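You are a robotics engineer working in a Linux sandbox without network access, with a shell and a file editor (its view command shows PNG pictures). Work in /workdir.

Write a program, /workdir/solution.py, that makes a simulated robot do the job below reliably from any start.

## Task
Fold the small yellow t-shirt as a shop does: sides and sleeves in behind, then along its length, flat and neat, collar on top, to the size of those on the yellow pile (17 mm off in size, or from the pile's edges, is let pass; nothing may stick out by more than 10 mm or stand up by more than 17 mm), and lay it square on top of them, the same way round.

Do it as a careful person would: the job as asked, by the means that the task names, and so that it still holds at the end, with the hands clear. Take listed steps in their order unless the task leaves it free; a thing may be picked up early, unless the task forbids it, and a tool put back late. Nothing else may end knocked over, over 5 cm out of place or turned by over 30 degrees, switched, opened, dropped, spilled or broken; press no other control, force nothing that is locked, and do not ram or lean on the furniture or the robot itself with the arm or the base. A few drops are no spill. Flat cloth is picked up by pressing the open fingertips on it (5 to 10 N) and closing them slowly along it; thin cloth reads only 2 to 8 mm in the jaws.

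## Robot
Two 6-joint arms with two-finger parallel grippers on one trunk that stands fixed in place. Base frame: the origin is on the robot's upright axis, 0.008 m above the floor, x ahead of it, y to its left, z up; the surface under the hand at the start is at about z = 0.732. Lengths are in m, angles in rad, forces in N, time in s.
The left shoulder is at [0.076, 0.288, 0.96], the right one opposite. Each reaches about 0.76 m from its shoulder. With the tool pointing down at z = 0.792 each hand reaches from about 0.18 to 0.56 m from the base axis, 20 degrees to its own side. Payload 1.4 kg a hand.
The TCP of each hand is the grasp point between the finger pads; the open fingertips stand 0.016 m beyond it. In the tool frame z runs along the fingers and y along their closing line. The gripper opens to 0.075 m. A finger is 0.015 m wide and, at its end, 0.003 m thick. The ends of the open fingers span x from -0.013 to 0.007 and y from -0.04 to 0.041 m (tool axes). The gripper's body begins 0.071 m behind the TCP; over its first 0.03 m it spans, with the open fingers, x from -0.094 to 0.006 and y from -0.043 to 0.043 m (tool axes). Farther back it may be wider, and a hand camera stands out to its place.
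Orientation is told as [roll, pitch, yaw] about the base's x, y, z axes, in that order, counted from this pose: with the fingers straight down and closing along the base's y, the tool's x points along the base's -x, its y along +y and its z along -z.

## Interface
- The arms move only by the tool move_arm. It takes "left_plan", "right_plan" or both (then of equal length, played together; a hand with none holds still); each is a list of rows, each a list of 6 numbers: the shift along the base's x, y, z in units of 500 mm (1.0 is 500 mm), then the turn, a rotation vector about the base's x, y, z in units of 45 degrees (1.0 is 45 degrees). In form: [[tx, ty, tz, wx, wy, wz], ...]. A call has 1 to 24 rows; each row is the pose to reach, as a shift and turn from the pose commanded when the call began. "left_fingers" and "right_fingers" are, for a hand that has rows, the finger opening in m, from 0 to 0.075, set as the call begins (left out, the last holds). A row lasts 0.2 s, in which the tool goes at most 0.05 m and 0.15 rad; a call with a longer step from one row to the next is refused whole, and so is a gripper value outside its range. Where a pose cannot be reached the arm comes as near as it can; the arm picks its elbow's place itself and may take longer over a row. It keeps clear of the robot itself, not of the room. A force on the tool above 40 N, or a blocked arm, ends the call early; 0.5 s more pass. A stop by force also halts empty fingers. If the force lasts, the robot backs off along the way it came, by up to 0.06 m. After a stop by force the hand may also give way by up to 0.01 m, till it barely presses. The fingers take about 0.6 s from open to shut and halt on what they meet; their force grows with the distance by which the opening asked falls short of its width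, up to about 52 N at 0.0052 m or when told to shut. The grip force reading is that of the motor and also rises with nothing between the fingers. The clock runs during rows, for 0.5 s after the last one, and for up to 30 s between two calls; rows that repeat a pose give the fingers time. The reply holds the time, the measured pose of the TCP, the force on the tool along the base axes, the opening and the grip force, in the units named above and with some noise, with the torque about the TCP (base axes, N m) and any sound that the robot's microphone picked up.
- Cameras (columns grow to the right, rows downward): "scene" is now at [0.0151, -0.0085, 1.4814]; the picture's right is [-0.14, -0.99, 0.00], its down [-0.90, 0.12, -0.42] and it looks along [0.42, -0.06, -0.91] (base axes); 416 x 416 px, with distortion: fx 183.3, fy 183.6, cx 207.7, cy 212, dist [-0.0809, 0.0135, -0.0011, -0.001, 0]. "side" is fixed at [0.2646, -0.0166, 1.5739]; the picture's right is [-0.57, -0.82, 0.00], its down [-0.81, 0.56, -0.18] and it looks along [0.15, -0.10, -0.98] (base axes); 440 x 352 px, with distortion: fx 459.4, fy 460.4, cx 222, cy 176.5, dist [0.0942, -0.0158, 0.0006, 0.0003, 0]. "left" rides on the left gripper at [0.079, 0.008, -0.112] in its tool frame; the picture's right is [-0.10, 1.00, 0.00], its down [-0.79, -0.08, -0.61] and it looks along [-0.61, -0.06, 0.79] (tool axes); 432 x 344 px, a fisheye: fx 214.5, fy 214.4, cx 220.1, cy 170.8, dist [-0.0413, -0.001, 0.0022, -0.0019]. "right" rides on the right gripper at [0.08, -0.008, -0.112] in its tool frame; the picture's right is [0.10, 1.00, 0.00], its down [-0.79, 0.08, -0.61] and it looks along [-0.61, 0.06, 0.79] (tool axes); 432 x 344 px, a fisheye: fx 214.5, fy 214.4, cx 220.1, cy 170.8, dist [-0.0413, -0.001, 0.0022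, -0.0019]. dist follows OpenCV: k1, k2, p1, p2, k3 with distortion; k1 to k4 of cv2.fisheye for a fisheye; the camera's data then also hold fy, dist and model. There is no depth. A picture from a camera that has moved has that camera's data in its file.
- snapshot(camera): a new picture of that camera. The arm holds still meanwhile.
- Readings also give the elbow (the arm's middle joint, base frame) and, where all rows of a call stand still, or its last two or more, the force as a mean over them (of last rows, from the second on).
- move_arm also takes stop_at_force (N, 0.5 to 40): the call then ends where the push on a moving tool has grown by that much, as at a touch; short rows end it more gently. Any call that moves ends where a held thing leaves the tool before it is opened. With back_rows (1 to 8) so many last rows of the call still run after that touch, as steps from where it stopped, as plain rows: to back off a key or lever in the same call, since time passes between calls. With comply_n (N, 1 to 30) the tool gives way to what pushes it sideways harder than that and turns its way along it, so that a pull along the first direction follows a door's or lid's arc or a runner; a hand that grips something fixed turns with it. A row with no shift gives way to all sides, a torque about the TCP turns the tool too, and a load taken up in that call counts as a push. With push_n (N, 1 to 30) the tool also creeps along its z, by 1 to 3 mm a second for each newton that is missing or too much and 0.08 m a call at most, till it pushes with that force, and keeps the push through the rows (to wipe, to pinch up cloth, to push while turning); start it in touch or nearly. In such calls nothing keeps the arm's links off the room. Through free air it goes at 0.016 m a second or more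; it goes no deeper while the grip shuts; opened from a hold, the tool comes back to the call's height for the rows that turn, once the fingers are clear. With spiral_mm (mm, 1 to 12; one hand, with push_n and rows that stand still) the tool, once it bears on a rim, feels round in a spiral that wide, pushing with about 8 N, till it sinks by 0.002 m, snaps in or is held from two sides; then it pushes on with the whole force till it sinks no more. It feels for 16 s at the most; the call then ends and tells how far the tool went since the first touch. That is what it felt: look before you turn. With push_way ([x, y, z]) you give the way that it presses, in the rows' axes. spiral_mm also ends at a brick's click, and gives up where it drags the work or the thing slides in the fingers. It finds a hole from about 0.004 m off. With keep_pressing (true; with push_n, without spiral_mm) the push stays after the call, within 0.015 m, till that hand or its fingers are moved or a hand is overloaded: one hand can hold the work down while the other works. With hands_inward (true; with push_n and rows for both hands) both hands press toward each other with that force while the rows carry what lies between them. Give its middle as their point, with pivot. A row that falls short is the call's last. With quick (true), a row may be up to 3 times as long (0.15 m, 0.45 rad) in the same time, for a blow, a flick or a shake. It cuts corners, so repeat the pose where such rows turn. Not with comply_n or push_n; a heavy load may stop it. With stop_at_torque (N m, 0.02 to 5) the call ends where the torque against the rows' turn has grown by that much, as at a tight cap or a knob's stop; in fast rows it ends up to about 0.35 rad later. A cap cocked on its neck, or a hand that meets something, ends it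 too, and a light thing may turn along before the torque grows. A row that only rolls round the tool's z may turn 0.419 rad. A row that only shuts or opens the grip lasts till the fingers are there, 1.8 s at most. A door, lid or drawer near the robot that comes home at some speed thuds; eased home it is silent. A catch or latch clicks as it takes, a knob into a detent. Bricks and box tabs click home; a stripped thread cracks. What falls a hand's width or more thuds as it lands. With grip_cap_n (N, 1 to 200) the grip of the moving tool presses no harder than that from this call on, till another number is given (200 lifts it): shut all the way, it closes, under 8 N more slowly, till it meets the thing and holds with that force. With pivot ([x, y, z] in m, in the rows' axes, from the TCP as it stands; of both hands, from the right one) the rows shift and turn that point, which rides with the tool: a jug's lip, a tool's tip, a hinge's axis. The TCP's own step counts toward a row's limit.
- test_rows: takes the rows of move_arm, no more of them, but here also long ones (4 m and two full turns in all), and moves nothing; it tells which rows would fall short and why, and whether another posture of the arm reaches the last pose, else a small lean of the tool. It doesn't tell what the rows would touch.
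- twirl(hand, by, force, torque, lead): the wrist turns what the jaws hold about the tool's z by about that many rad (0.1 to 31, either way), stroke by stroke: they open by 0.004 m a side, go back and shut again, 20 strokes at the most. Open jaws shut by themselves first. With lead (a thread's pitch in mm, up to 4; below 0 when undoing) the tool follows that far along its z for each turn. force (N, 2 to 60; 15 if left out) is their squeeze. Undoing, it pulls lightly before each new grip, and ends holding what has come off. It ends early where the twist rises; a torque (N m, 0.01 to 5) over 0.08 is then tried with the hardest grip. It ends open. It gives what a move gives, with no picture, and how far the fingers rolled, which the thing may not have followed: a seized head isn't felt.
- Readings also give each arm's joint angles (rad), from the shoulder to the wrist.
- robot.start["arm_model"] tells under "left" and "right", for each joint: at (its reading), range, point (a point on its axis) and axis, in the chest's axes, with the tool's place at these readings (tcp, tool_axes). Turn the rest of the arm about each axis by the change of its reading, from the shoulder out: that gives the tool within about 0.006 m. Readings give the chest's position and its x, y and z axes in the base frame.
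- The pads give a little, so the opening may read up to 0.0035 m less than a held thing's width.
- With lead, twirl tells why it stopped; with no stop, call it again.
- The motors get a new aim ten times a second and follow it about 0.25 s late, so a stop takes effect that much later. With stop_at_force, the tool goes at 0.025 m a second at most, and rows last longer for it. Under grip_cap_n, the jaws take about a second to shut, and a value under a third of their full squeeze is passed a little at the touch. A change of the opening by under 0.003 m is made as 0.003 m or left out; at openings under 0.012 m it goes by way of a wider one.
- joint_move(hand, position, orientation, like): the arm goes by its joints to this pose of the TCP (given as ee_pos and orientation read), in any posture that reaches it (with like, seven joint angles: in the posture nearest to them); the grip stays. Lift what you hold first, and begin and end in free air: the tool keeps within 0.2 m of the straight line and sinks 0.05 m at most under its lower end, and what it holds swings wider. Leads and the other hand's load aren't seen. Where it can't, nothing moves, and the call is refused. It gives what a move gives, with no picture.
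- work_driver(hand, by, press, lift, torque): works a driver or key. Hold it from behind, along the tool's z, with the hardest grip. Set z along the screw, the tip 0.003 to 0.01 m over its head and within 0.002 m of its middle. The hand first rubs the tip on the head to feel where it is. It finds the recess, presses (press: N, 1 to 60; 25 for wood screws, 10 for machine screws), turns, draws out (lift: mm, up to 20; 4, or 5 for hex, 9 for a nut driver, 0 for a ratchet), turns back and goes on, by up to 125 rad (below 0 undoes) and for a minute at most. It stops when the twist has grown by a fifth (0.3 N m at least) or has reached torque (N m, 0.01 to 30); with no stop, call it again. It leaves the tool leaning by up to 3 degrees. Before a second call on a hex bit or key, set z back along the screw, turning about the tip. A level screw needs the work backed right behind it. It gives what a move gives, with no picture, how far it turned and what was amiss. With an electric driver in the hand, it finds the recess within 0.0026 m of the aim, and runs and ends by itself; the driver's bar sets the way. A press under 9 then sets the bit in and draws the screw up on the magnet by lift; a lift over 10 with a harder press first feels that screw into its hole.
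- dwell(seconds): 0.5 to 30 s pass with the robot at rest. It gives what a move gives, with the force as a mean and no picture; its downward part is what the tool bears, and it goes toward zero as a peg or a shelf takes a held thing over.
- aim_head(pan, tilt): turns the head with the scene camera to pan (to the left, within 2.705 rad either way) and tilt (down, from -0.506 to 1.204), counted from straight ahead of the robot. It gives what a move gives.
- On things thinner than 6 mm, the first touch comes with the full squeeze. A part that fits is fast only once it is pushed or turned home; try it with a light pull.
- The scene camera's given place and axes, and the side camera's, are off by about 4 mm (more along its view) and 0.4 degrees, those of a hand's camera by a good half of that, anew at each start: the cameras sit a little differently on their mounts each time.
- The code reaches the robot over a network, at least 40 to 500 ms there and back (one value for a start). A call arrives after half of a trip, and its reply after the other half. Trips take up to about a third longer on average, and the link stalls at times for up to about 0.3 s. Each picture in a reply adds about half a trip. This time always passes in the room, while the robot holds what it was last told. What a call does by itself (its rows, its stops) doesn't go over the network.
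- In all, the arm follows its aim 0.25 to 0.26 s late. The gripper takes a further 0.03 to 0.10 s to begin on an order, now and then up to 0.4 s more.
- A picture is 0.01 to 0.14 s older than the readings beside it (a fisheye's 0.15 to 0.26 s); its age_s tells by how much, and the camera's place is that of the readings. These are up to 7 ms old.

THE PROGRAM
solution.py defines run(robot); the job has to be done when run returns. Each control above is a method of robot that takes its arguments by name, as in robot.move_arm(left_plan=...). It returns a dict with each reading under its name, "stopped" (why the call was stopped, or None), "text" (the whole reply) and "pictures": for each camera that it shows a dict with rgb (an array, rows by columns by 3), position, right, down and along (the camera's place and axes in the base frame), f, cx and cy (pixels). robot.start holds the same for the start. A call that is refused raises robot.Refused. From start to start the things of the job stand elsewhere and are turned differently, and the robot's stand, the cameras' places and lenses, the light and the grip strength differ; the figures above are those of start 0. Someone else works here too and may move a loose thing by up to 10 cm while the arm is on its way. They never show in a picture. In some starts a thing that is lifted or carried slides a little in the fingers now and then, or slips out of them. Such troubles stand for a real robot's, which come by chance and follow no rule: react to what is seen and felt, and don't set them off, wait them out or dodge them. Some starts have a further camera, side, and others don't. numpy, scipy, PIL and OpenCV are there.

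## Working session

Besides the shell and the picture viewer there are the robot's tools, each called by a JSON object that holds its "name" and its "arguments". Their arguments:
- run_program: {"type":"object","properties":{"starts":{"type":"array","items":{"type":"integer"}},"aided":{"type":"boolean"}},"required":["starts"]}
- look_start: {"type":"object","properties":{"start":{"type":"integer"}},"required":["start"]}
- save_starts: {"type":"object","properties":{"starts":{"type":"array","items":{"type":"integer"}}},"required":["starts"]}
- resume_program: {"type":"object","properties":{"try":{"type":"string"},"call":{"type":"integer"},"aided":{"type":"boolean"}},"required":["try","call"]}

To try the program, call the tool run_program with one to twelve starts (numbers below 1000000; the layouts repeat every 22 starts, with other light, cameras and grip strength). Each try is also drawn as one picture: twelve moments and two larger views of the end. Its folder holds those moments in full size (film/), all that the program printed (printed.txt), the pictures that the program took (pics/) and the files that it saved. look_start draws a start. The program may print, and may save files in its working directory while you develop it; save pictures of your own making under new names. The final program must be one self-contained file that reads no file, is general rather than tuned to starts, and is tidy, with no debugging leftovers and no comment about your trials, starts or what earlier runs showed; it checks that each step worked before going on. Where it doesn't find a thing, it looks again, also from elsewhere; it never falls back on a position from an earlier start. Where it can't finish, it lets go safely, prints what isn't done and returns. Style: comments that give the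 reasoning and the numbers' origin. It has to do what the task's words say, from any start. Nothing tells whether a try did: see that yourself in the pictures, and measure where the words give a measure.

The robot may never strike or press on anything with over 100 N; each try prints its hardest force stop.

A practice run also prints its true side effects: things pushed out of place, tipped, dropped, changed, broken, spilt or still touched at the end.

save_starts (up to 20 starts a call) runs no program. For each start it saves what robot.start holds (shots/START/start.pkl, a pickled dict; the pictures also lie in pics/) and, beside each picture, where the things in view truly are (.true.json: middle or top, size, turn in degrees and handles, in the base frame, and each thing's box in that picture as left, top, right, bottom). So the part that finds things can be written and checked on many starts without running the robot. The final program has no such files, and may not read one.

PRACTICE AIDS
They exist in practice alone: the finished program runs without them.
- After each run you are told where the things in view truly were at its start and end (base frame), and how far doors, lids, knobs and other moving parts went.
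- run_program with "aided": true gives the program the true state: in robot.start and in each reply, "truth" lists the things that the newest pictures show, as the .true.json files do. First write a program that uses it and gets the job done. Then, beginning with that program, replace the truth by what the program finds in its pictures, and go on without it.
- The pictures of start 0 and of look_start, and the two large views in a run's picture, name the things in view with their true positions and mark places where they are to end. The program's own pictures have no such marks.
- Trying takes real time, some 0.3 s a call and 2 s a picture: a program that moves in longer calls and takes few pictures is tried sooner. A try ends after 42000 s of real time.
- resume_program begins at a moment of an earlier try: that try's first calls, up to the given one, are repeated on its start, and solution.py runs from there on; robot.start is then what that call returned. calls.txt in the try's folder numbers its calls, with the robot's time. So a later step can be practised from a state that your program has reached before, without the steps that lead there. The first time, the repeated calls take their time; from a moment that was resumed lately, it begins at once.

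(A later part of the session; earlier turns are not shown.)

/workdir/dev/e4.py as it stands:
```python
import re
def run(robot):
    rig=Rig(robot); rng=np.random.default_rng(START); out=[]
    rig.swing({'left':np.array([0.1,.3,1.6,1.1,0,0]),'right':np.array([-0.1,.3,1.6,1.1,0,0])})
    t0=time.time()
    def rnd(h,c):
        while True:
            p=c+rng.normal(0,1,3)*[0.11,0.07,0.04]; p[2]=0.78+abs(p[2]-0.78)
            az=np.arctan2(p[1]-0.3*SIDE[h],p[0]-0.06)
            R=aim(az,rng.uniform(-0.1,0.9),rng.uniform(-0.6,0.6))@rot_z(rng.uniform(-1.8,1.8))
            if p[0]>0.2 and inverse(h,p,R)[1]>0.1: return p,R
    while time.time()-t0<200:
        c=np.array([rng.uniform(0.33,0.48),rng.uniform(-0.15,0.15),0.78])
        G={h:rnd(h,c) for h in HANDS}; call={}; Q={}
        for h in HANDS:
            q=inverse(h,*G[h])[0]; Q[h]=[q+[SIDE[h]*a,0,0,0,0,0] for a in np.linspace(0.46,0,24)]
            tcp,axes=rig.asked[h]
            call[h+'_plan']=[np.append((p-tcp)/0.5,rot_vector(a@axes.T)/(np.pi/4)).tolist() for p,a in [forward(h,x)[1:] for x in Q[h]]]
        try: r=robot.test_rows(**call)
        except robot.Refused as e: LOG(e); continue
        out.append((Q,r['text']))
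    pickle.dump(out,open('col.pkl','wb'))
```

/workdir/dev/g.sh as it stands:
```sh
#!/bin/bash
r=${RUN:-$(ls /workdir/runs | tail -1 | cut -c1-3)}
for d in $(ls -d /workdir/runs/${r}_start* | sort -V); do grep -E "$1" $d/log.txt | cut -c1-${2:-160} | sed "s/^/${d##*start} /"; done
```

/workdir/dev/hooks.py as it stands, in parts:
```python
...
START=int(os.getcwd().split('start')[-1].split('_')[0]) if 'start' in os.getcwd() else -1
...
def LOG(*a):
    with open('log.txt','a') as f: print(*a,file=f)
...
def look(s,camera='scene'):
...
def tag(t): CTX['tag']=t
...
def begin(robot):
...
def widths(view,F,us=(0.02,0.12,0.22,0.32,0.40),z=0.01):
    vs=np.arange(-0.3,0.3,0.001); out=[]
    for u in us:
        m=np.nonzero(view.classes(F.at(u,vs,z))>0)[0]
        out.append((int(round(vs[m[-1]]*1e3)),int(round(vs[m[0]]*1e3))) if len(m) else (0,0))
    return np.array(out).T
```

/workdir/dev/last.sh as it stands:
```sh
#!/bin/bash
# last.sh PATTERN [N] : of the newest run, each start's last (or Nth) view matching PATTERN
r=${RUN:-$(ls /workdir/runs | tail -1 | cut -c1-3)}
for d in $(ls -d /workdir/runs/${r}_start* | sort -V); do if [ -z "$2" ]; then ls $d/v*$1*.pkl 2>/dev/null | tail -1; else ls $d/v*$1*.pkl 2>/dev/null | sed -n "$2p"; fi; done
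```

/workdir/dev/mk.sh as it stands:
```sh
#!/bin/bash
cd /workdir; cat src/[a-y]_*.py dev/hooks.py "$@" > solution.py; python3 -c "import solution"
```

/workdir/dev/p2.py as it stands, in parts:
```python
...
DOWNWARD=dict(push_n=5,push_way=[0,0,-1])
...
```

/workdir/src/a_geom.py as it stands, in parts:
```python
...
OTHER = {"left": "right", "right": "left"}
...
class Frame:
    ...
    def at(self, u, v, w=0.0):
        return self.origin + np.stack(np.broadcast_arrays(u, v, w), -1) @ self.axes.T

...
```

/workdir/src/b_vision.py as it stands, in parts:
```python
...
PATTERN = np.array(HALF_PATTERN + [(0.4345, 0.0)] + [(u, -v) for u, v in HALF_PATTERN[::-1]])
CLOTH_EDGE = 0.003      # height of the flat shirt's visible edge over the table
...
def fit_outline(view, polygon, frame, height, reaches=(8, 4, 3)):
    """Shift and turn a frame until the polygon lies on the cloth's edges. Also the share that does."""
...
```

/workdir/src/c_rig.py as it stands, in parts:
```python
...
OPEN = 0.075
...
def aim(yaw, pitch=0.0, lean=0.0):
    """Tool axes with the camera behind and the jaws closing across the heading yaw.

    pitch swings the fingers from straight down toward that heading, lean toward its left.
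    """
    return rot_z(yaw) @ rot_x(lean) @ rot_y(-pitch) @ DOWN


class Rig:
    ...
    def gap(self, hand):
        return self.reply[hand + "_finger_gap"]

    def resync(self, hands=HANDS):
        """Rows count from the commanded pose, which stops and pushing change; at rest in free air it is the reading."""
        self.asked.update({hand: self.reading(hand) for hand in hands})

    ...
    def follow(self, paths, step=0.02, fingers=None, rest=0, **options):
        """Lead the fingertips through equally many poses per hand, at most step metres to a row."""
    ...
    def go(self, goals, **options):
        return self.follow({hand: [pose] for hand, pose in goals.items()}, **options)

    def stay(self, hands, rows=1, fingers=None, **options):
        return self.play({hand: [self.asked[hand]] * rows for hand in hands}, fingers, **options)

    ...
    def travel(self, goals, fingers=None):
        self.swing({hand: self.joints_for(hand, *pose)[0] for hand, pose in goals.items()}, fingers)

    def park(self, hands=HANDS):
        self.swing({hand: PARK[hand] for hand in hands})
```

View /tmp/a.png

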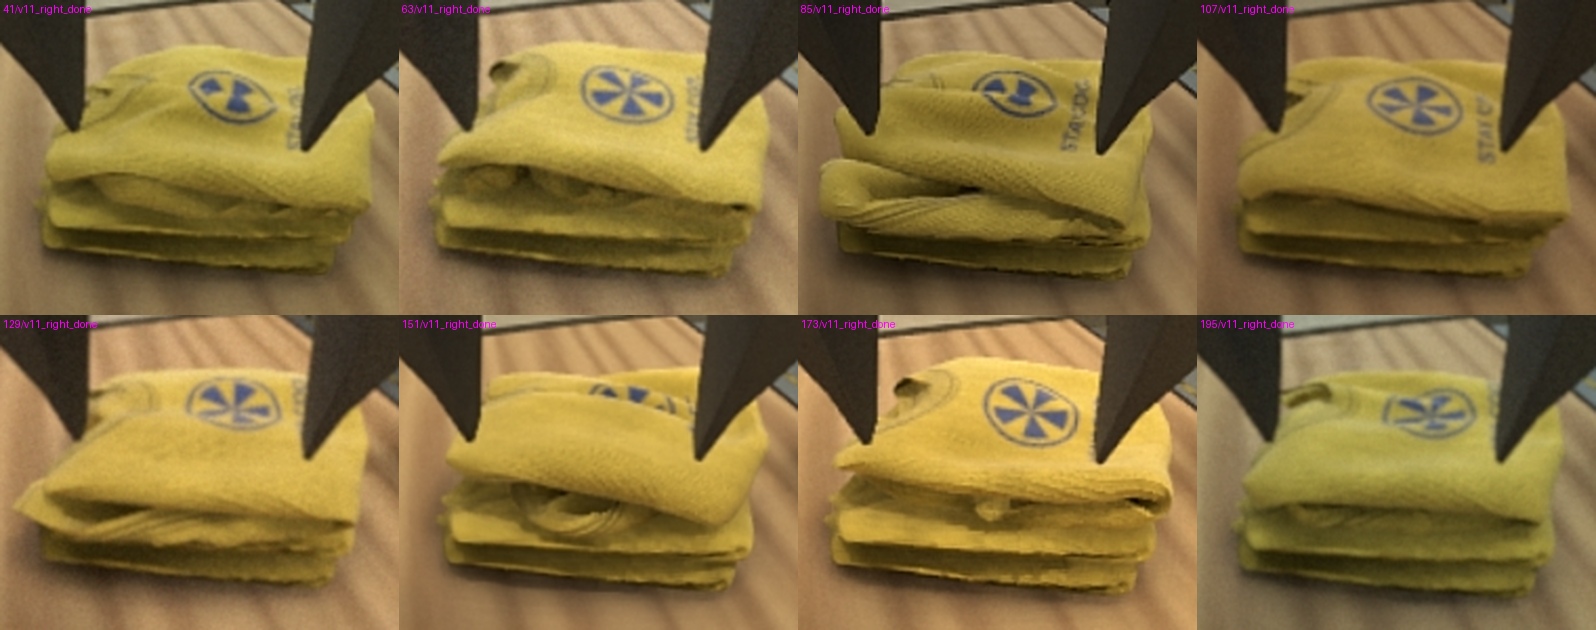

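View /workdir/runs/014_start173/film.png

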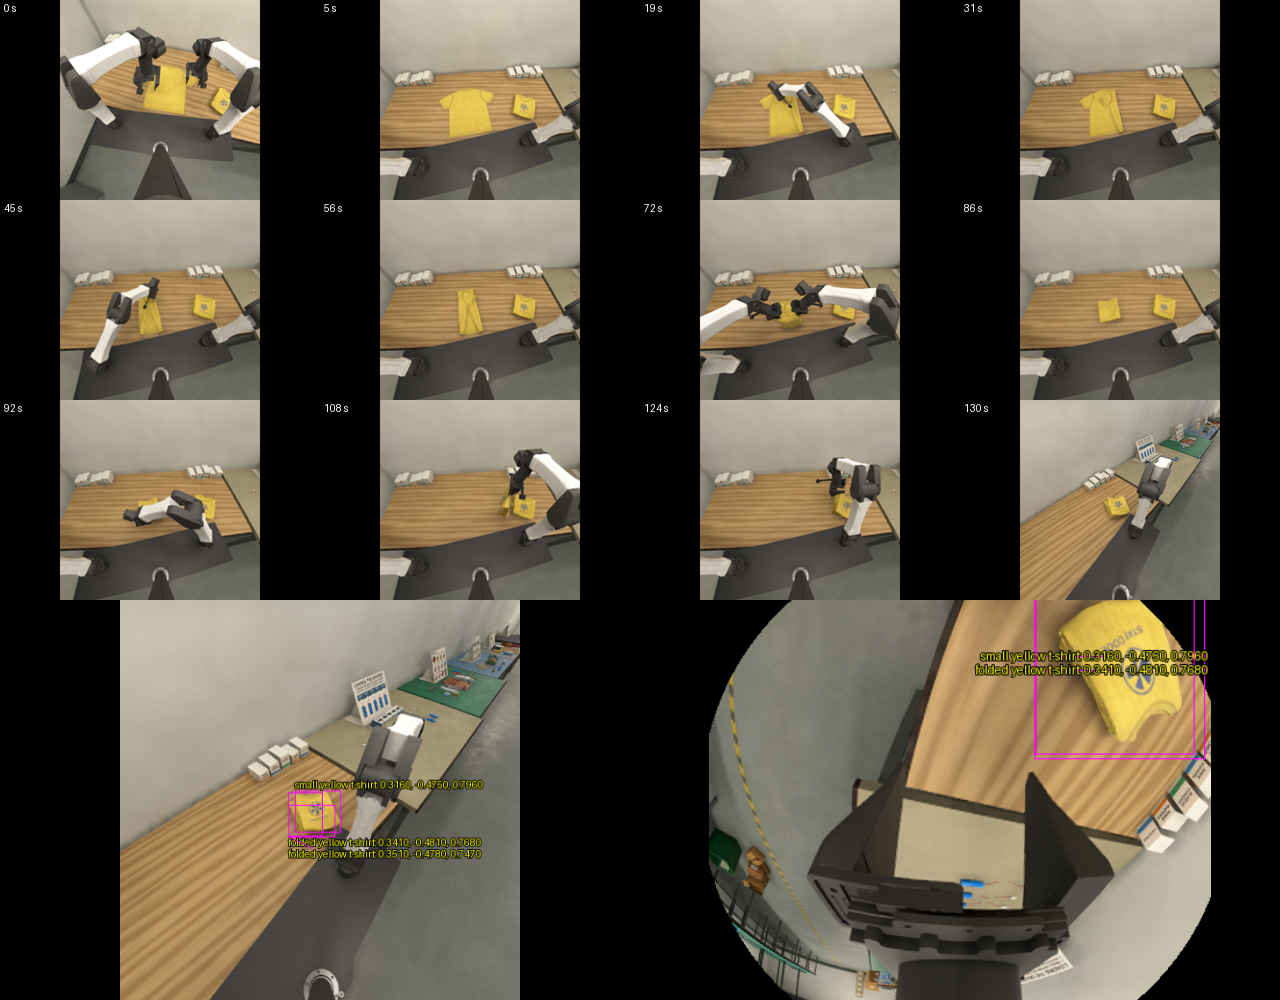

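```bash
cd /workdir && python3 - <<'E'
import pickle,json
for f in ('v01_scene_park','v02_scene_park','v06_scene_lpark','v12_scene_done'):
  d=pickle.load(open(f'/workdir/runs/014_start173/{f}.pkl','rb'))
  for t in d['truth']: 
    if 'own_corners' in t: print(f,json.dumps(t))
print([t for t in json.load(open('/workdir/shots/19/pics/000_scene.true.json'))['things'] if 'own_corners' in t])
E
cat runs/014_start173/log.txt | cut -c1-170 | grep -v truth | head -70
```

```text
v01_scene_park {"name": "small yellow t-shirt", "centre": [0.45, 0.026, 0.742], "corners": [[0.232, 0.176, 0.739], [0.212, -0.083, 0.745], [0.641, -0.099, 0.739], [0.585, 0.233, 0.739]], "top_z": 0.764, "own_corners": [[0.218, -0.068, 0.744], [0.232, 0.176, 0.739], [0.585, 0.233, 0.739], [0.549, 0.047, 0.76]], "lies_open": 0.78, "neck": [0.648, -0.027, 0.739]}
v02_scene_park {"name": "small yellow t-shirt", "centre": [0.449, -0.002, 0.745], "corners": [[0.228, 0.096, 0.744], [0.216, -0.081, 0.743], [0.651, -0.078, 0.741], [0.653, 0.066, 0.742]], "top_z": 0.765, "own_corners": [[0.222, -0.064, 0.744], [0.236, 0.086, 0.746], [0.552, -0.089, 0.764], [0.553, 0.04, 0.753]], "lies_open": 0.49, "neck": [0.65, -0.006, 0.739]}
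v06_scene_lpark {"name": "small yellow t-shirt", "centre": [0.412, -0.01, 0.751], "corners": [[0.321, 0.076, 0.761], [0.323, -0.089, 0.754], [0.531, -0.088, 0.758], [0.527, 0.077, 0.756]], "top_z": 0.775, "own_corners": [[0.515, -0.081, 0.762], [0.51, 0.054, 0.764], [0.421, -0.094, 0.756], [0.422, 0.036, 0.751]], "lies_open": 0.25, "neck": [0.516, -0.011, 0.739]}
v12_scene_done {"name": "small yellow t-shirt", "centre": [0.316, -0.475, 0.796], "corners": [[0.19, -0.478, 0.797], [0.36, -0.601, 0.785], [0.454, -0.489, 0.796], [0.297, -0.36, 0.802]], "top_z": 0.821, "own_corners": [[0.418, -0.51, 0.791], [0.361, -0.544, 0.796], [0.386, -0.425, 0.791], [0.303, -0.539, 0.8]], "lies_open": 0.24, "neck": [0.398, -0.542, 0.78]}
[{'name': 'small yellow t-shirt', 'centre': [0.449, -0.004, 0.744], 'corners': [[0.229, 0.178, 0.744], [0.207, -0.155, 0.743], [0.546, -0.263, 0.744], [0.58, 0.24, 0.744]], 'top_z': 0.751, 'own_corners': [[0.207, -0.155, 0.743], [0.229, 0.178, 0.744], [0.58, 0.24, 0.744], [0.546, -0.263, 0.744]], 'lies_open': 1.0, 'neck': [0.651, -0.017, 0.743], 'box': [170, 129, 272, 243]}]
over     t=9.8 rt=7 r tip=[ 312.4 -233.4   60.8] lag=[ 0.5 -1.1  0.8] [0.1 0.1 0. ] F=[-3.5, -0.2, 0.1] gap=29.6 gf=0.0 m=0.96 
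over     t=11.1 rt=14 r tip=[ 313.1 -231.5    9.5] lag=[1.2 0.7 1.5] [ 0.2  0.  -0.2] F=[4.3, 1.0, -0.5] gap=29.6 gf=0.1 m=1.11 
press    t=12.9 rt=35 r tip=[ 314.  -231.3    3.7] lag=[ 2.1  0.9 -4.4] [ 0.3 -0.2 -0.1] F=[-3.6, -0.6, 9.7] gap=29.6 gf=0.0 m=1.13 
shut     t=14.6 rt=66 r tip=[ 318.9 -230.     4. ] lag=[ 6.7  1.8 -4.4] [ 0.8 -1.5 -0. ] F=[-0.9, 0.0, 8.4] gap=1.9 gf=55.3 m=1.16 
lift     t=15.9 rt=88 r tip=[ 307.5 -227.8   32.1] lag=[-4.2 -1.8 -4.7] [-0.7  1.2 -0.3] F=[4.2, 1.3, -1.3] gap=1.9 gf=55.3 m=1.06 
end      t=19.5 rt=150 r tip=[315.   43.9  17.7] lag=[ 0.  -0.4  1.8] [-0.3 -0.1 -0.5] F=[-7.4, -7.1, 1.8] gap=1.9 gf=54.9 m=0.31 
open     t=20.6 rt=170 r tip=[313.6  43.   15.2] lag=[-1.4 -1.2 -0.7] [-0.5 -0.1 -0.2] F=[2.5, 2.0, -1.4] gap=21.8 gf=0.2 m=0.33 
away     t=22.5 rt=196 r tip=[296.6  73.6  43.8] lag=[-1.6 -1.3 -2.1] [-0.3  0.   0.3] F=[2.5, 2.3, -0.5] gap=21.8 gf=0.0 m=0.20 
park     t=23.7 rt=197 r tip=[313.9  43.1  74. ] lag=[-1.1 -1.1 -2. ] [-0.3  0.   0.4] F=[0.3, 1.0, -1.3] gap=21.8 gf=0.0 m=0.18 
park     t=30.9 rt=202 r tip=[ -88.6 -607.3  227.3] lag=[-1.8 -1.1  0.9] [0.  0.4 0.3] F=[0.8, -3.1, 1.1] gap=21.8 gf=0.1 m=0.23 
RES -1 {'op': 0.03, 't': 0.65} gap [1.9] edge [95 94 87 86 86]  
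over     t=35.5 rt=205 l tip=[315.  226.7  59.7] lag=[-0.6  0.7 -0.3] [ 0.   0.3 -0. ] F=[-2.9, 0.0, 0.0] gap=30.3 gf=0.0 m=0.96 
over     t=36.8 rt=208 l tip=[316.1 226.3   8.9] lag=[0.4 0.2 0.9] [-0.   0.1 -0.1] F=[0.1, 0.5, 1.4] gap=30.3 gf=0.2 m=1.03 
press    t=38.5 rt=229 l tip=[319.  226.3   4. ] lag=[ 3.2  0.  -4. ] [-0.1 -0.4 -0. ] F=[0.1, -0.4, 9.4] gap=30.0 gf=0.2 m=1.03 
shut     t=40.2 rt=259 l tip=[323.4 224.2   4.1] lag=[ 7.1 -2.3 -3.8] [-0.8 -1.4 -0. ] F=[-3.1, 0.2, 7.4] gap=3.0 gf=55.0 m=1.03 
lift     t=41.6 rt=280 l tip=[310.3 221.7  30.7] lag=[-4.9  2.5 -7.1] [0.5 1.  0.2] F=[6.9, -1.8, -2.5] gap=2.6 gf=55.1 m=1.05 
end      t=45.1 rt=351 l tip=[312.8 -49.2  24.7] lag=[-0.9  1.2  2.7] [ 0.7 -0.1  0.4] F=[-3.9, 4.0, 0.2] gap=2.6 gf=54.7 m=0.41 
open     t=46.2 rt=371 l tip=[312.5 -49.3  24.3] lag=[-1.2  1.1  2.3] [ 0.7 -0.2  0.4] F=[-3.1, 2.4, 0.7] gap=21.5 gf=0.1 m=0.41 
away     t=48.3 rt=400 l tip=[295.1 -79.4  51.2] lag=[-1.3  1.6 -0.8] [ 0.4 -0.2 -0.3] F=[-2.5, 3.1, -0.3] gap=21.5 gf=0.1 m=0.33 
park     t=49.4 rt=401 l tip=[312.  -49.1  80.1] lag=[-1.7  1.5 -1.9] [ 0.3 -0.1 -0.3] F=[2.2, -2.4, -1.2] gap=21.5 gf=0.1 m=0.28 
park     t=56.1 rt=405 l tip=[-72.5 532.4 230.6] lag=[-0.2  2.   2.6] [ 0.1  0.5 -0.7] F=[1.4, 3.1, 0.9] gap=21.5 gf=0.0 m=0.22 
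RES 1 {'op': 0.03, 't': 0.65} gap [3.0] edge [87 89 90 88 93]  
RES strip [182. 156.]
lover    t=62.1 rt=409 l tip=[38.5 86.  72.4] lag=[-1.6 -0.1  2.6] [ 0.2 -0.3  0.2] F=[1.1, -0.9, -0.5] gap=29.6 gf=0.0 m=0.50 
lover    t=62.1 rt=409 r tip=[ 44.8 -92.7  71.1] lag=[-2.1  1.1  1.2] [-0.1 -0.4  0.2] F=[-4.0, -1.7, 0.8] gap=30.0 gf=0.1 m=0.52 
lover    t=63.6 rt=421 l tip=[10.1 54.8 12.6] lag=[-2.1 -0.6  2.8] [-0.1 -0.8 -0.2] F=[-1.7, 2.2, 2.6] gap=29.6 gf=0.1 m=0.37 
lover    t=63.6 rt=421 r tip=[ 15.2 -63.1  11.4] lag=[0.3 1.4 1.3] [ 0.1 -0.2  0.4] F=[-0.3, -0.7, 2.8] gap=30.0 gf=0.0 m=0.43 
lpress   t=65.4 rt=460 l tip=[13.6 51.1  9.6] lag=[ 0.9 -4.2 -0.1] [-1.2 -1.5 -0.3] F=[0.2, -0.4, 4.2] gap=29.6 gf=0.0 m=0.37 
lpress   t=65.4 rt=460 r tip=[ 16.9 -59.5   9.7] lag=[ 2.1  4.8 -0.7] [ 1.3 -1.   0.3] F=[-1.0, -1.1, 7.6] gap=30.0 gf=0.2 m=0.42 
lshut    t=67.6 rt=516 l tip=[15.8 48.4 10.1] lag=[ 2.9 -6.9  0.4] [-1.8 -1.6 -0.5] F=[0.3, -0.3, 4.9] gap=2.2 gf=55.1 m=0.38 
lshut    t=67.6 rt=516 r tip=[ 18.5 -55.1   9.6] lag=[ 4.  9. -1.] [ 2.3 -1.3  0.7] F=[1.0, -1.5, 7.8] gap=3.7 gf=54.3 m=0.42 
llift    t=68.7 rt=541 l tip=[10.8 61.6 31.1] lag=[-5.4  6.  -4.2] [1.3 1.2 0.2] F=[0.2, -0.2, -3.9] gap=2.2 gf=55.0 m=0.42 
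llift    t=68.7 rt=541 r tip=[ 15.7 -72.5  30.3] lag=[-4.6 -7.6 -4.3] [-1.8  1.  -0.3] F=[1.8, 2.6, -3.6] gap=3.7 gf=54.5 m=0.46 
ldrag    t=71.7 rt=594 l tip=[ 71.8  55.7 169.9] lag=[-0.3 -1.5  0.1] [ 0.8 -0.1  0.2] F=[-1.8, 0.7, 0.3] gap=2.2 gf=54.7 m=0.91 
ldrag    t=71.7 rt=594 r tip=[ 75.5 -64.7 166.9] lag=[ 0.4 -1.6 -2.9] [-0.7  0.2 -0.4] F=[-4.7, -2.2, -1.9] gap=3.7 gf=55.1 m=0.91 
RES dragged -0.136
lmid     t=73.5 rt=628 l tip=[193.8  61.8 139.5] lag=[-1.9  1.7 -0.2] [0.7 0.2 0.5] F=[0.3, -0.6, -0.6] gap=2.2 gf=54.7 m=0.95 
lmid     t=73.5 rt=628 r tip=[196.1 -62.4 136.1] lag=[-2.9 -2.2 -3.5] [-0.6  0.5 -0.6] F=[-5.2, -1.2, 0.0] gap=3.7 gf=54.9 m=0.99 
lend     t=75.5 rt=669 l tip=[278.8  63.8  24.6] lag=[ 0.   1.6 -0.4] [0.3 0.2 0.5] F=[4.9, -1.8, -2.1] gap=2.2 gf=55.2 m=0.87 
lend     t=75.5 rt=669 r tip=[280.7 -59.4  25.5] lag=[-1.3 -1.4  0.6] [-0.2  0.3 -0.1] F=[-0.5, 0.6, 2.0] gap=3.3 gf=55.4 m=0.96 
lopen    t=76.9 rt=698 l tip=[279.9  63.8  24.2] lag=[ 1.   1.5 -0.7] [ 0.4 -0.2  0.4] F=[0.5, 0.2, 0.7] gap=22.2 gf=0.1 m=0.87 
lopen    t=76.9 rt=698 r tip=[280.9 -59.2  24.8] lag=[-1.1 -1.3 -0.2] [-0.1  0.1 -0. ] F=[1.0, 0.7, 0.3] gap=21.5 gf=0.1 m=0.96 
laway    t=78.9 rt=731 l tip=[308.6  64.4  53. ] lag=[-0.2  1.4 -1.9] [0.4 0.  0.5] F=[0.9, -0.3, -1.4] gap=22.2 gf=0.0 m=0.85 
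laway    t=78.9 rt=731 r tip=[310.8 -58.8  51.3] lag=[-1.2 -1.6 -3.6] [-0.3 -0.2 -0.1] F=[-0.3, -0.4, -1.0] gap=21.5 gf=0.0 m=0.93 
lpark    t=80.2 rt=739 l tip=[275.5  92.6 109.4] lag=[-1.3  0.3 -0.5] [0.7 0.  0.5] F=[6.4, -2.9, -0.4] gap=22.2 gf=0.0 m=0.80 
lpark    t=80.2 rt=739 r tip=[283.8 -89.3 108.4] lag=[-0.3 -1.5 -1.6] [-0.3 -0.3 -0.3] F=[5.3, 2.6, -0.2] gap=21.5 gf=0.0 m=0.89 
lpark    t=85.8 rt=742 l tip=[-71.8 532.2 227.1] lag=[ 0.3  2.  -1. ] [-0.6  0.4 -0.2] F=[2.1, 2.1, 1.3] gap=22.2 gf=0.0 m=0.23 
lpark    t=85.8 rt=742 r tip=[ -85.6 -607.2  224.1] lag=[ 1.  -1.4 -2.4] [ 0.6 -0.   0.2] F=[-0.2, -1.6, -1.3] gap=21.5 gf=0.1 m=0.23 
RES len {'op': 0.03} gap [2.2, 3.7] w [166. 179.] fold 0.234   
pover    t=91.9 rt=747 r tip=[114.7  -8.7  77.6] lag=[-1.4 -0.6 -2.3] [-0.1  0.3 -0.2] F=[0.2, -1.9, 0.3] gap=50.3 gf=0.1 m=0.97 
pover    t=93.2 rt=754 r tip=[115.3  -8.9  23. ] lag=[-0.9 -0.7 -0.9] [-0.4 -0.  -0.3] F=[-0.8, -0.2, 1.8] gap=50.3 gf=0.1 m=1.05 
ppress   t=95.2 rt=771 r tip=[116.  -10.1  13.8] lag=[ -0.4  -1.6 -10.1] [-0.9 -0.4 -0.2] F=[-2.6, -2.2, 9.4] gap=50.3 gf=0.0 m=1.04 
pshut    t=101.3 rt=904 r tip=[120.5 -10.    5.3] lag=[  3.6  -1.5 -18.6] [-1.2 -1.8 -0.2] F=[-3.1, -1.5, 8.6] gap=6.7 gf=19.7 m=1.02 
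plift    t=102.6 rt=933 r tip=[116.4  -6.9  42.9] lag=[-4.3  1.2 -7. ] [ 0.5  1.3 -0.2] F=[0.5, 3.9, -2.0] gap=6.3 gf=19.4 m=1.07 
pturn    t=112.7 rt=1112 r tip=[ 257.3 -545.4  267.2] lag=[-4.2 -0.8 -3.6] [-0.1  0.9 -0.2] F=[4.2, -3.2, 0.6] gap=4.4 gf=55.1 m=0.60 
play     t=116.8 rt=1162 r tip=[  66.8 -436.4   73.5] lag=[ 1.5 -1.8  2.3] [-0.9 -0.6 -0.2] F=[0.6, 0.1, 1.6] gap=4.4 gf=54.5 m=0.23 
popen    t=118.2 rt=1179 r tip=[  65.3 -434.7   72.5] lag=[ 0.2 -0.1  1.4] [-0.5 -0.2 -0.1] F=[0.7, -0.1, 0.7] gap=39.6 gf=0.1 m=0.23 
   EXTRA {'right hand out of reach, approached as far as the arm can': "row 2 (row 2: the arm would meet the robot's body; short by 0.007 m and 0.07 rad)"}
paway    t=119.7 rt=1195 r tip=[  50.5 -426.2   75.8] lag=[0. 0. 0.] [0. 0. 0.] F=[-1.9, 1.8, -0.8] gap=39.6 gf=0.0 m=0.32 right hand out of reach, approached as far as t
RES place {'op': 0.05, 'a0': 0.5} gap 6.7 right hand out of reach, approached as far as the arm can: row 2 (row 2: the arm would meet the robot's body; short by 0.007 m a
done     t=122.7 rt=1200 r tip=[219.  140.7 128.9] lag=[-0.5  1.1 -1.1] [-0.  -0.2  0.3] F=[-5.3, -0.7, -1.7] gap=39.6 gf=0.1 m=0.05 
   EXTRA {'right hand out of reach, approached as far as the arm can': 'row 2 (row 2: joint 6 at its end (1 is at the shoulder); short by 0.009 m and 0.035 rad)'}
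done     t=123.8 rt=1200 r tip=[219.8 136.9 101.9] lag=[0. 0. 0.] [0. 0. 0.] F=[1.1, 0.2, 0.2] gap=74.7 gf=0.1 m=0.00 right hand out of reach, approached as far as the ar
done     t=125.3 rt=1202 r tip=[221.3 140.9 127.9] lag=[ 1.7  0.2 -2. ] [-0.3  0.1 -0.1] F=[5.8, 0.1, 1.1] gap=74.7 gf=0.1 m=0.04 
done     t=128.2 rt=1203 r tip=[  72.3 -222.5  180.7] lag=[1.8 0.5 0.2] [-0.1  0.4  0. ] F=[0.4, -2.8, 0.9] gap=74.7 gf=0.1 m=0.24 
```

```bash
cd /workdir && W=200 H=400 R=0.00125 C=8 python3 dev/vw.py $(dev/last.sh side_strip) $(dev/last.sh side_lpark)
```

```text
(no output)
```

View /tmp/a.png

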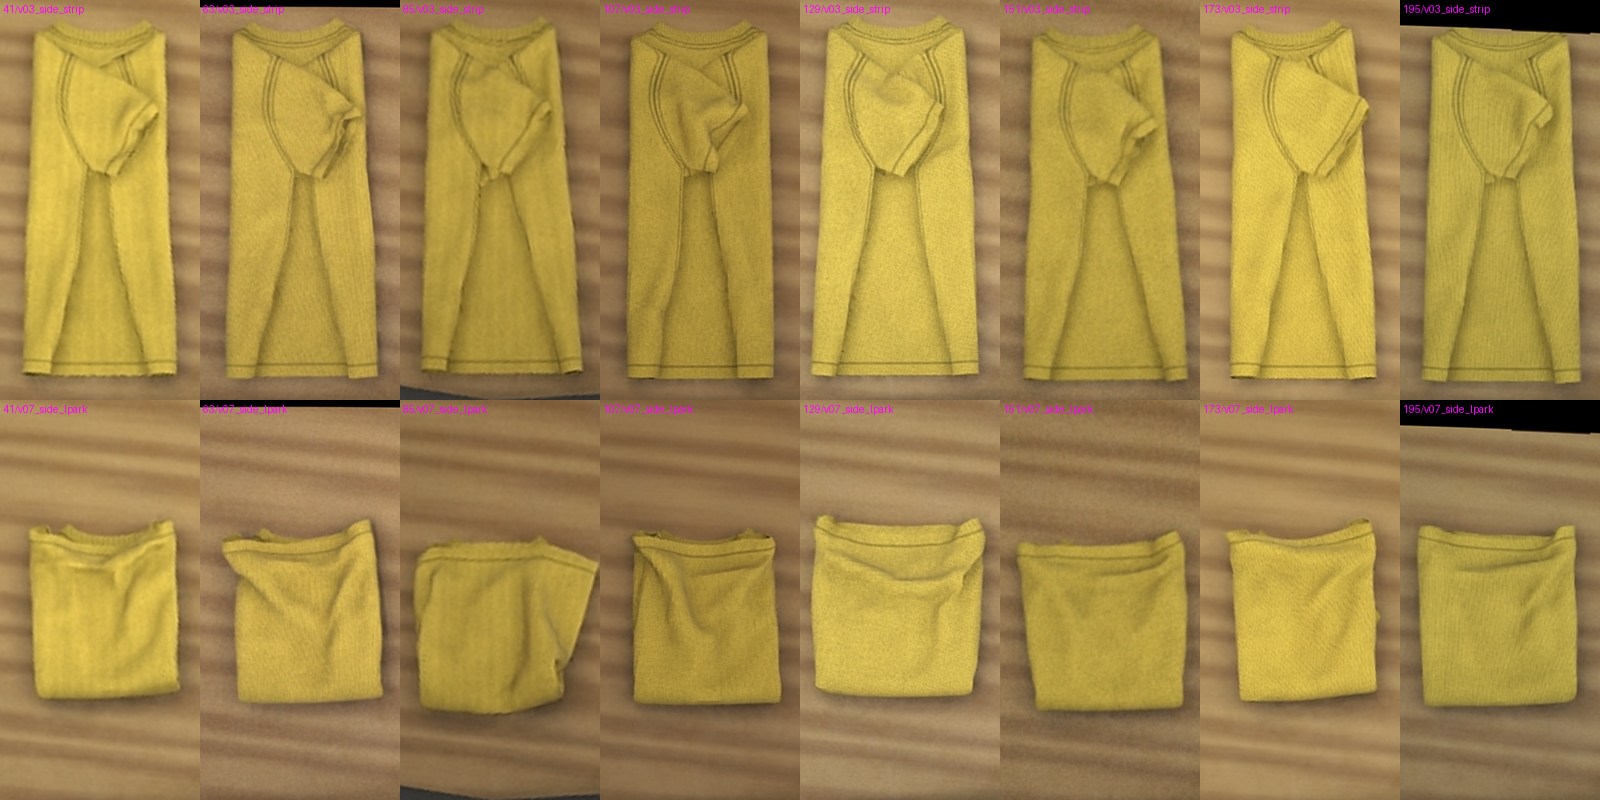

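```bash
cd /workdir && grep -n "near" dev/p1.py dev/e4.py dev/e5.py dev/e6.py | cut -c1-220 | head -20; for r in 007 009 010 011 012; do RUN=$r dev/g.sh "EXTRA" 200 2>/dev/null| head -5; done; python3 dev/lay.py
```

```text
dev/e5.py:12:    far='left' if side>0 else 'right'; near=OTHER[far]
dev/e5.py:13:    S={near:dict(NEAR,**V[0]),far:dict(FAR,**V[1])}
dev/e5.py:26:    if obs: tag('press'); rig.look(near); rig.look(far)
dev/e5.py:28:    if obs: rig.look(near); rig.look(far)
dev/e5.py:31:    if obs: rig.look(near); rig.look(far)
dev/e5.py:33:    if obs: rig.look(near); rig.look(far)
dev/e5.py:35:    rig.look(near); rig.look(far)
dev/e5.py:36:    tag('park'); rig.go({h:(pose(h,1,0.1)[0],pose(h,0.8)[1]) for h in HANDS},step=0.03); rig.park([near]); rig.park([far]); rig.look(); rig.look('side')
19    EXTRA {'left hand out of reach, approached as far as the arm can': "row 4 (row 4: the arm would meet the robot's body; short by 0.013 m and 0.0 rad)"}
19    EXTRA {'left hand out of reach, approached as far as the arm can': "row 10 (row 10: the arm would meet the robot's body; short by 0.005 m and 0.017 rad)"}
19    EXTRA {'left hand out of reach, approached as far as the arm can': "row 1 (row 1: the arm would meet the robot's body; short by 0.005 m and 0.035 rad)"}
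19    EXTRA {'right hand out of reach, approached as far as the arm can': "row 3 (row 3: the arm would meet the robot's body; short by 0.006 m and 0.0 rad)"}
19    EXTRA {'right hand out of reach, approached as far as the arm can': "row 9 (row 9: the arm would meet the robot's body; short by 0.009 m and 0.035 rad)"}
41    EXTRA {'right hand out of reach, approached as far as the arm can': 'row 5 (row 5: the arm is stretched; short by 0.011 m and 0.0 rad)'}
41    EXTRA {'right hand out of reach, approached as far as the arm can': 'row 1 (row 1: the arm is stretched; short by 0.017 m and 0.052 rad)'}
63    EXTRA {'left hand out of reach, approached as far as the arm can': "row 2 (row 2: the arm can't take that pose from this posture; short by 0.019 m and 0.07 rad)"}
41    EXTRA {'right hand out of reach, approached as far as the arm can': 'row 7 (row 7: joint 4 at its end (1 is at the shoulder); short by 0.009 m and 0.017 rad)'}
41    EXTRA {'right hand out of reach, approached as far as the arm can': 'row 8 (row 8: joint 6 at its end (1 is at the shoulder); short by 0.01 m and 0.052 rad)'}
85    EXTRA {'right hand out of reach, approached as far as the arm can': "row 6 (row 6: the arm can't take that pose from this posture; short by 0.014 m and 0.052 rad)"}
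85    EXTRA {'right hand out of reach, approached as far as the arm can': 'row 7 (row 7: joint 6 at its end (1 is at the shoulder); short by 0.005 m and 0.035 rad)'}
107    EXTRA {'right hand out of reach, approached as far as the arm can': 'row 7 (row 7: joint 4 at its end (1 is at the shoulder); short by 0.016 m and 0.017 rad)'}
0 [ 0.26  -0.072  0.73 ] 9 pile [ 0.349 -0.512  0.773] -27 in shirt [ 0.02 -0.45]
1 [0.272 0.12  0.73 ] 8 pile [ 0.5   -0.231  0.773] -11 in shirt [ 0.18 -0.38]
2 [0.264 0.061 0.735] -4 pile [ 0.414 -0.427  0.777] -9 in shirt [ 0.18 -0.48]
3 [0.244 0.036 0.74 ] -1 pile [ 0.375 -0.425  0.783] 9 in shirt [ 0.14 -0.46]
4 [ 0.2   -0.016  0.741] -1 pile [ 0.369 -0.49   0.784] 3 in shirt [ 0.18 -0.47]
5 [ 0.217 -0.027  0.743] -3 pile [ 0.436 -0.504  0.786] 16 in shirt [ 0.24 -0.46]
6 [0.341 0.11  0.733] 9 pile [ 0.57  -0.26   0.776] 15 in shirt [ 0.17 -0.4 ]
7 [0.228 0.128 0.742] 2 pile [ 0.431 -0.325  0.785] 35 in shirt [ 0.19 -0.46]
8 [0.244 0.051 0.742] -5 pile [ 0.346 -0.423  0.785] 4 in shirt [ 0.14 -0.46]
9 [0.177 0.061 0.734] -2 pile [ 0.388 -0.402  0.777] -8 in shirt [ 0.23 -0.45]
10 [0.328 0.076 0.737] 25 pile [ 0.432 -0.294  0.78 ] 9 in shirt [-0.06 -0.38]
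11 [ 0.21  -0.025  0.732] 0 pile [ 0.302 -0.443  0.775] 5 in shirt [ 0.1  -0.42]
12 [ 0.288 -0.096  0.735] -1 pile [ 0.384 -0.537  0.777] 8 in shirt [ 0.1  -0.44]
13 [0.262 0.009 0.747] -18 pile [ 0.396 -0.555  0.79 ] -38 in shirt [ 0.3 -0.5]
14 [ 0.294 -0.067  0.737] 8 pile [ 0.543 -0.463  0.78 ] 9 in shirt [ 0.19 -0.43]
15 [ 0.279 -0.068  0.732] -11 pile [ 0.356 -0.585  0.775] -36 in shirt [ 0.17 -0.49]
16 [0.21  0.132 0.735] -12 pile [ 0.365 -0.341  0.777] -6 in shirt [ 0.25 -0.43]
17 [0.233 0.111 0.74 ] -5 pile [ 0.488 -0.368  0.783] 1 in shirt [ 0.29 -0.46]
18 [0.266 0.048 0.742] 10 pile [ 0.407 -0.403  0.785] 17 in shirt [ 0.06 -0.47]
19 [0.218 0.011 0.74 ] -4 pile [ 0.341 -0.481  0.783] -33 in shirt [ 0.16 -0.48]
20 [0.229 0.203 0.736] 4 pile [ 0.497 -0.31   0.779] 10 in shirt [ 0.23 -0.53]
21 [0.261 0.127 0.73 ] -18 pile [ 0.343 -0.442  0.773] -8 in shirt [ 0.25 -0.52]
```

View /tmp/a.png

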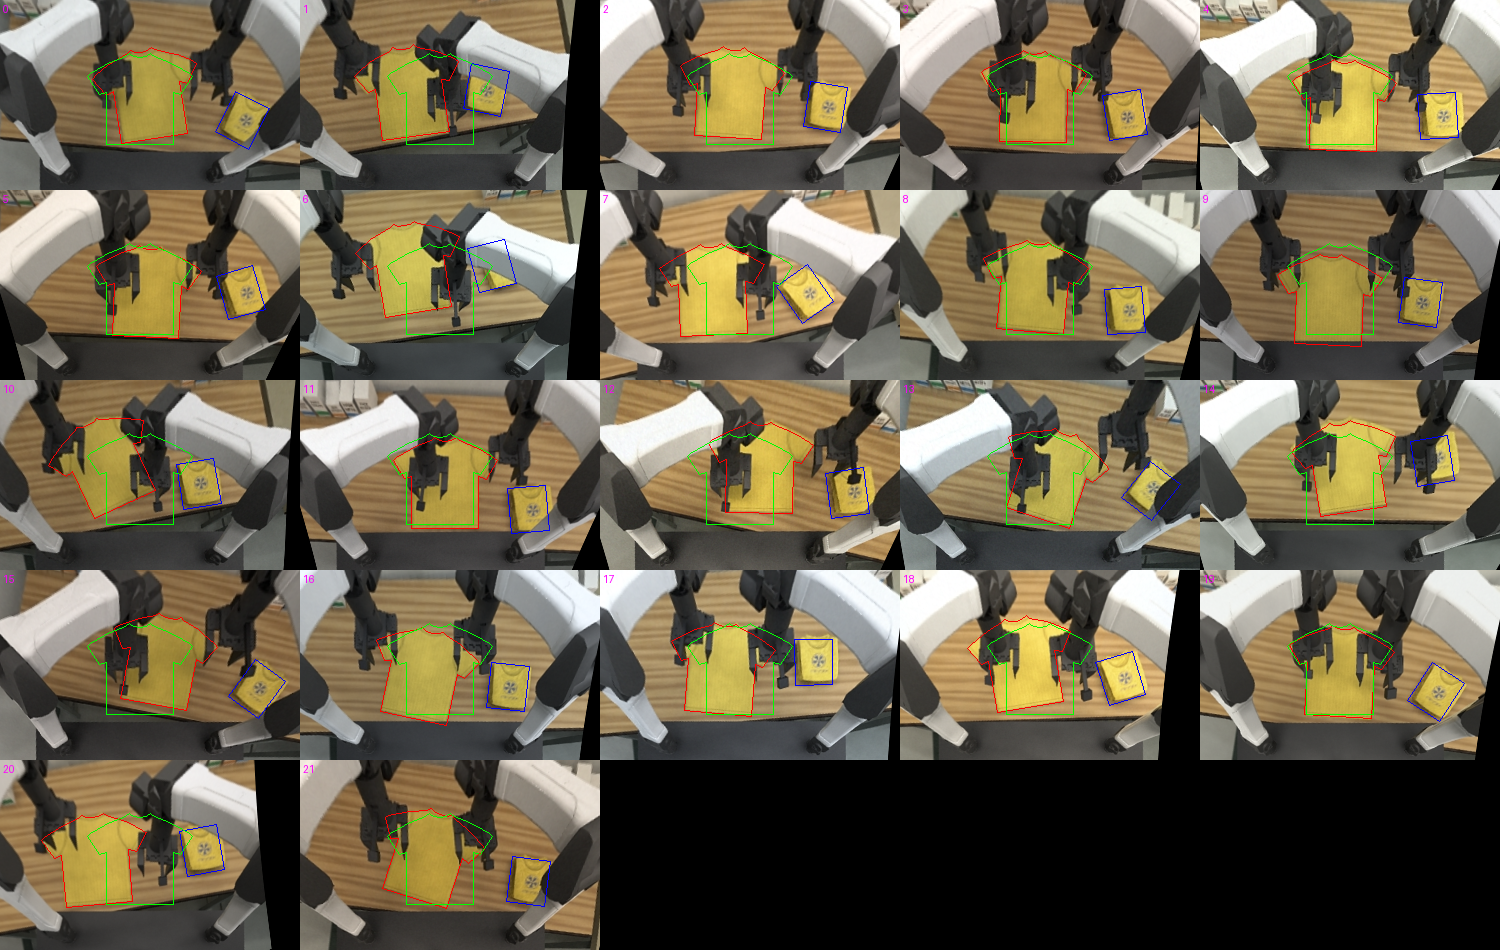

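```bash
cd /workdir && sed -n 1,25p dev/e5.py | cut -c1-260; sed -n 1,22p dev/e6.py | cut -c1-260
```

```text
NEAR=dict(p=(0.035,0.167),rho=0.0,beta=0.3,op=0.026,out=0.004,a0=0.0,a1=0.7,scoop=0.0,op2=0.02,sweep=0.035,hs=0.014,hend=0.014)
FAR=dict(NEAR,p=(0.30,0.238),rho=0.55,beta=0.5,a1=0.2)
VAR=[({},{}),
 (dict(op=0.018),dict(op=0.018)),
 (dict(op=0.018,out=-0.004),dict(op=0.018,out=-0.004)),
 (dict(a1=1.0),dict(a0=0.8,scoop=0.025,op=0.022)),
 (dict(a1=0.3,hs=0.02,hend=0.02),dict(a0=0.5,scoop=0.02,op=0.026,hs=0.02,hend=0.02)),
 (dict(p=(0.018,0.167),op=0.02,a1=0.9),dict(a0=1.05,scoop=0.025,op=0.03,beta=0.3)),
 (dict(scoop=0.012,op=0.03),dict(scoop=0.012,op=0.03)),
 (dict(op2=0.04,sweep=0.045,hs=0.01),dict(op2=0.04,sweep=0.045,hs=0.01))]
def side_fold(rig,F,side,V,obs=True,line=0.093,k=0.8,extra=0.0):
    far='left' if side>0 else 'right'; near=OTHER[far]
    S={near:dict(NEAR,**V[0]),far:dict(FAR,**V[1])}
    def pose(h,s,dz=0.0,din=0.0):
        P=S[h]; (u,v),rho=P['p'],P['rho']; b=P['op']/2*np.cos(P['a0'])-P['out']+P['scoop']; u+=b*np.sin(rho); v-=b*np.cos(rho)
        d=v-line; th=np.pi*s
        return F.at(u+din*np.sin(rho)*np.cos(th),side*(line+d*np.cos(th)-din*np.cos(rho)),k*d*np.sin(th)+(P['hend']+extra*(h==far))*s+dz), aim(F.yaw+side*rho*np.cos(th),P['beta']+(0.5-P['beta'])*s*(h==far),-side*(P['a0']-(P['a0']+P['a1'])*s))
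    for h in HANDS: LOG(h,[float(round(rig.joints_for(h,*pose(h,s))[1],2)) for s in (0,.25,.5,.75,1)],rig.joints_for(h,*pose(h,1,0.05,0.045))[1])
    for h in HANDS: rig.stay([h],1,fingers=S[h]['op'])
    low={h:S[h]['op']/2*np.sin(S[h]['a0']) for h in HANDS}
    tag('over'); rig.travel({h:pose(h,0,0.07,-S[h]['scoop']) for h in HANDS})
    rig.go({h:pose(h,0,0.008+low[h],-S[h]['scoop']) for h in HANDS})
    tag('press'); rig.stay(HANDS,5,push_n=5,push_way=[0,0,-1])
    if any(S[h]['scoop'] for h in HANDS):
        tag('scoop'); rig.go({h:pose(h,0,0.008+low[h]) for h in HANDS},step=0.005,push_n=4,push_way=[0,0,-1])
BASE=dict(t=0.5,beta=0.5,op=0.022,out=0.004,a0=0.0,a1=0.2,op2=0.022,sweep=0.03,hend=0.02,um=0.0,du=0.0,k=0.8,rho=0.55,rho1=0.55)
VAR=[({},dict(du=0.02)),
 (dict(du=0.04),dict(um=0.04)),
 (dict(um=0.07),dict(um=0.04,du=0.02)),
 (dict(t=0.15),dict(t=0.15,du=0.02)),
 (dict(t=0.15,um=0.04),dict(t=0.15,k=1.0)),
 (dict(t=0.3),dict(t=0.3,du=0.02)),
 (dict(t=0.3,um=0.04),dict(t=0.3,um=0.04,du=0.02)),
 (dict(k=1.0),dict(k=1.2)),
 (dict(k=0.55),dict(k=0.55,du=0.02)),
 (dict(t=0.3,k=1.0,um=0.04),dict(t=0.3,k=1.2,um=0.04)),
 (dict(t=0.3,k=0.55,um=0.04),dict(t=0.3,k=0.55)),
 (dict(k=1.0,um=0.05,du=0.01),dict(k=0.55,um=0.06,du=0.01))]
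def side_fold(rig,F,side,V,obs=True,line=0.093,extra=0.0):
    h='left' if side>0 else 'right'; P=dict(BASE,**V); rho=P['rho']
    u,v=np.array([0.247,0.204])+P['t']*np.array([0.091,0.058])
    b=P['op']/2-P['out']; u+=b*np.sin(rho); v-=b*np.cos(rho); d=v-line
    def pose(s,dz=0.0,din=0.0):
        th=np.pi*s
        return F.at(u+din*np.sin(rho)*np.cos(th)+P['um']*np.sin(th)+P['du']*(1-np.cos(th))/2,side*(line+d*np.cos(th)-din*np.cos(rho)),P['k']*d*np.sin(th)+(P['hend']+extra)*s+dz), aim(F.yaw+side*(rho-(rho+P['rho1'])*s),P['beta'],-side*(P['a0']-(P['a0']+P['a1'])
    tag('over'); rig.travel({h:pose(0,0.06)},fingers=P['op'])
    rig.go({h:pose(0,0.008)})
```

```bash
cd /workdir && cat > dev/e7.py <<'E'
B7=dict(t=0.6,beta=0.45,op=0.03,out=0.004,a0=0.0,a1=0.15,op2=0.022,sweep=0.035,hend=0.016,du=0.0,k=0.7,rho=0.55,rho1=0.5,
        nyaw=1.57,np0=0.5,np1=0.9,nop=0.026,nv=0.012,nh=0.014,nsweep=0.02,nk=0.9,nyaw1=None,ndu=0.0)
VAR=[{},dict(k=0.55,nk=0.7),dict(k=0.9,nk=1.0),dict(t=0.85,nv=0.02),dict(t=0.4,nv=0.006),dict(op=0.04,nop=0.036),
     dict(out=-0.006,nyaw=1.2),dict(a1=0.6,nyaw1=1.1),dict(a0=0.3,np0=0.3,np1=1.1),dict(hend=0.024,nh=0.024,ndu=-0.008),dict(hend=0.01,nh=0.008,ndu=-0.008),dict(op2=0.045,sweep=0.05,nyaw=1.2,nyaw1=1.7)]
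def fold2(rig,F,side,V,line=0.092,extra=0.0):
    far='left' if side>0 else 'right'; near=OTHER[far]; P=dict(B7,**V); rho=P['rho']; H=[near,far]
    u,v=np.array([0.247,0.204])+P['t']*np.array([0.091,0.058])
    b=P['op']/2-P['out']; u+=b*np.sin(rho); v-=b*np.cos(rho); d=v-line
    y0=P['nyaw']; y1=P['nyaw1'] or y0
    def pose(h,s,dz=0.0,f=0.0):
        th=np.pi*s; g=(1-np.cos(th))/2
        if h==near:
            e=0.167-P['nv']-line
            return F.at(P['nop']/2-0.004+P['ndu']*s,side*(line+e*np.cos(th)-f*P['nsweep']),P['nk']*e*np.sin(th)+P['nh']*s+dz),aim(F.yaw+side*(y0+(y1-y0)*s),P['np0']+(P['np1']-P['np0'])*s)
        din=f*P['sweep']
        return F.at(u-din*np.sin(P['rho1'])+P['du']*g,side*(line+d*np.cos(th)-din*np.cos(P['rho1'])),P['k']*d*np.sin(th)+(P['hend']+extra)*s+dz), aim(F.yaw+side*(rho-(rho+P['rho1'])*s),P['beta']+0.1*s,side*(P['a1']*s-P['a0']*(1-s)))
    tag('over'); rig.travel({far:pose(far,0,0.06)},fingers=P['op']); rig.travel({near:pose(near,0,0.05)},fingers=P['nop'])
    r0=rig.go({h:pose(h,0,0.010) for h in H})
    tag('press'); rig.stay(H,5,**DOWNWARD)
    tag('shut'); rig.stay(H,2,fingers=0,**DOWNWARD); g=[round(rig.gap(h)*1e3,1) for h in H]
    tag('lift'); rig.resync(H); rig.go({h:pose(h,0.1,0.012) for h in H},step=0.015); rig.resync(H)
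    tag('end'); r=rig.follow({h:[pose(h,s) for s in np.linspace(0.2,1,14)] for h in H},step=0.045)
    if side<0: rig.look(far); rig.look(near)
    tag('open'); rig.stay([far],1,fingers=P['op2']); rig.stay([near],1,fingers=0.022)
    tag('away'); r2=rig.follow({h:[pose(h,1,0,1),pose(h,1,0.03,1)] for h in H},step=0.012)
    tag('park'); rig.go({far:(pose(far,1,0.06)[0],pose(far,0.9)[1]),near:pose(near,1,0.06,3)},step=0.03)
    for h in H: rig.park([h])
    view=rig.look(); w=widths(view,F); rig.look('side')
    LOG('RES',side,V,'gap',g,'edge',abs(w[0 if side>0 else 1]),r0 or '',r or '',r2 or '')
    return view
def profile(rig,F):
    tag('prof'); A=aim(F.yaw+1.2,0.7); rig.travel({'right':(F.at(0.25,-0.12,0.08),A)},fingers=OPEN); rig.go({'right':(F.at(0.25,-0.12,0.03),A)}); rig.look('right'); rig.go({'right':(F.at(0.25,-0.12,0.08),A)}); rig.park(['right'])
def run(robot):
    rig,F=begin(robot); V=VAR[START//22%len(VAR)]
    view=fold2(rig,F,-1,V); F2,share=fit_outline(view,PATTERN[:12],F,CLOTH_EDGE)
    view=fold2(rig,F2,1,V,extra=0.006); profile(rig,F2)
E
dev/mk.sh dev/p2.py dev/e7.py
```

```text
(no output)
```

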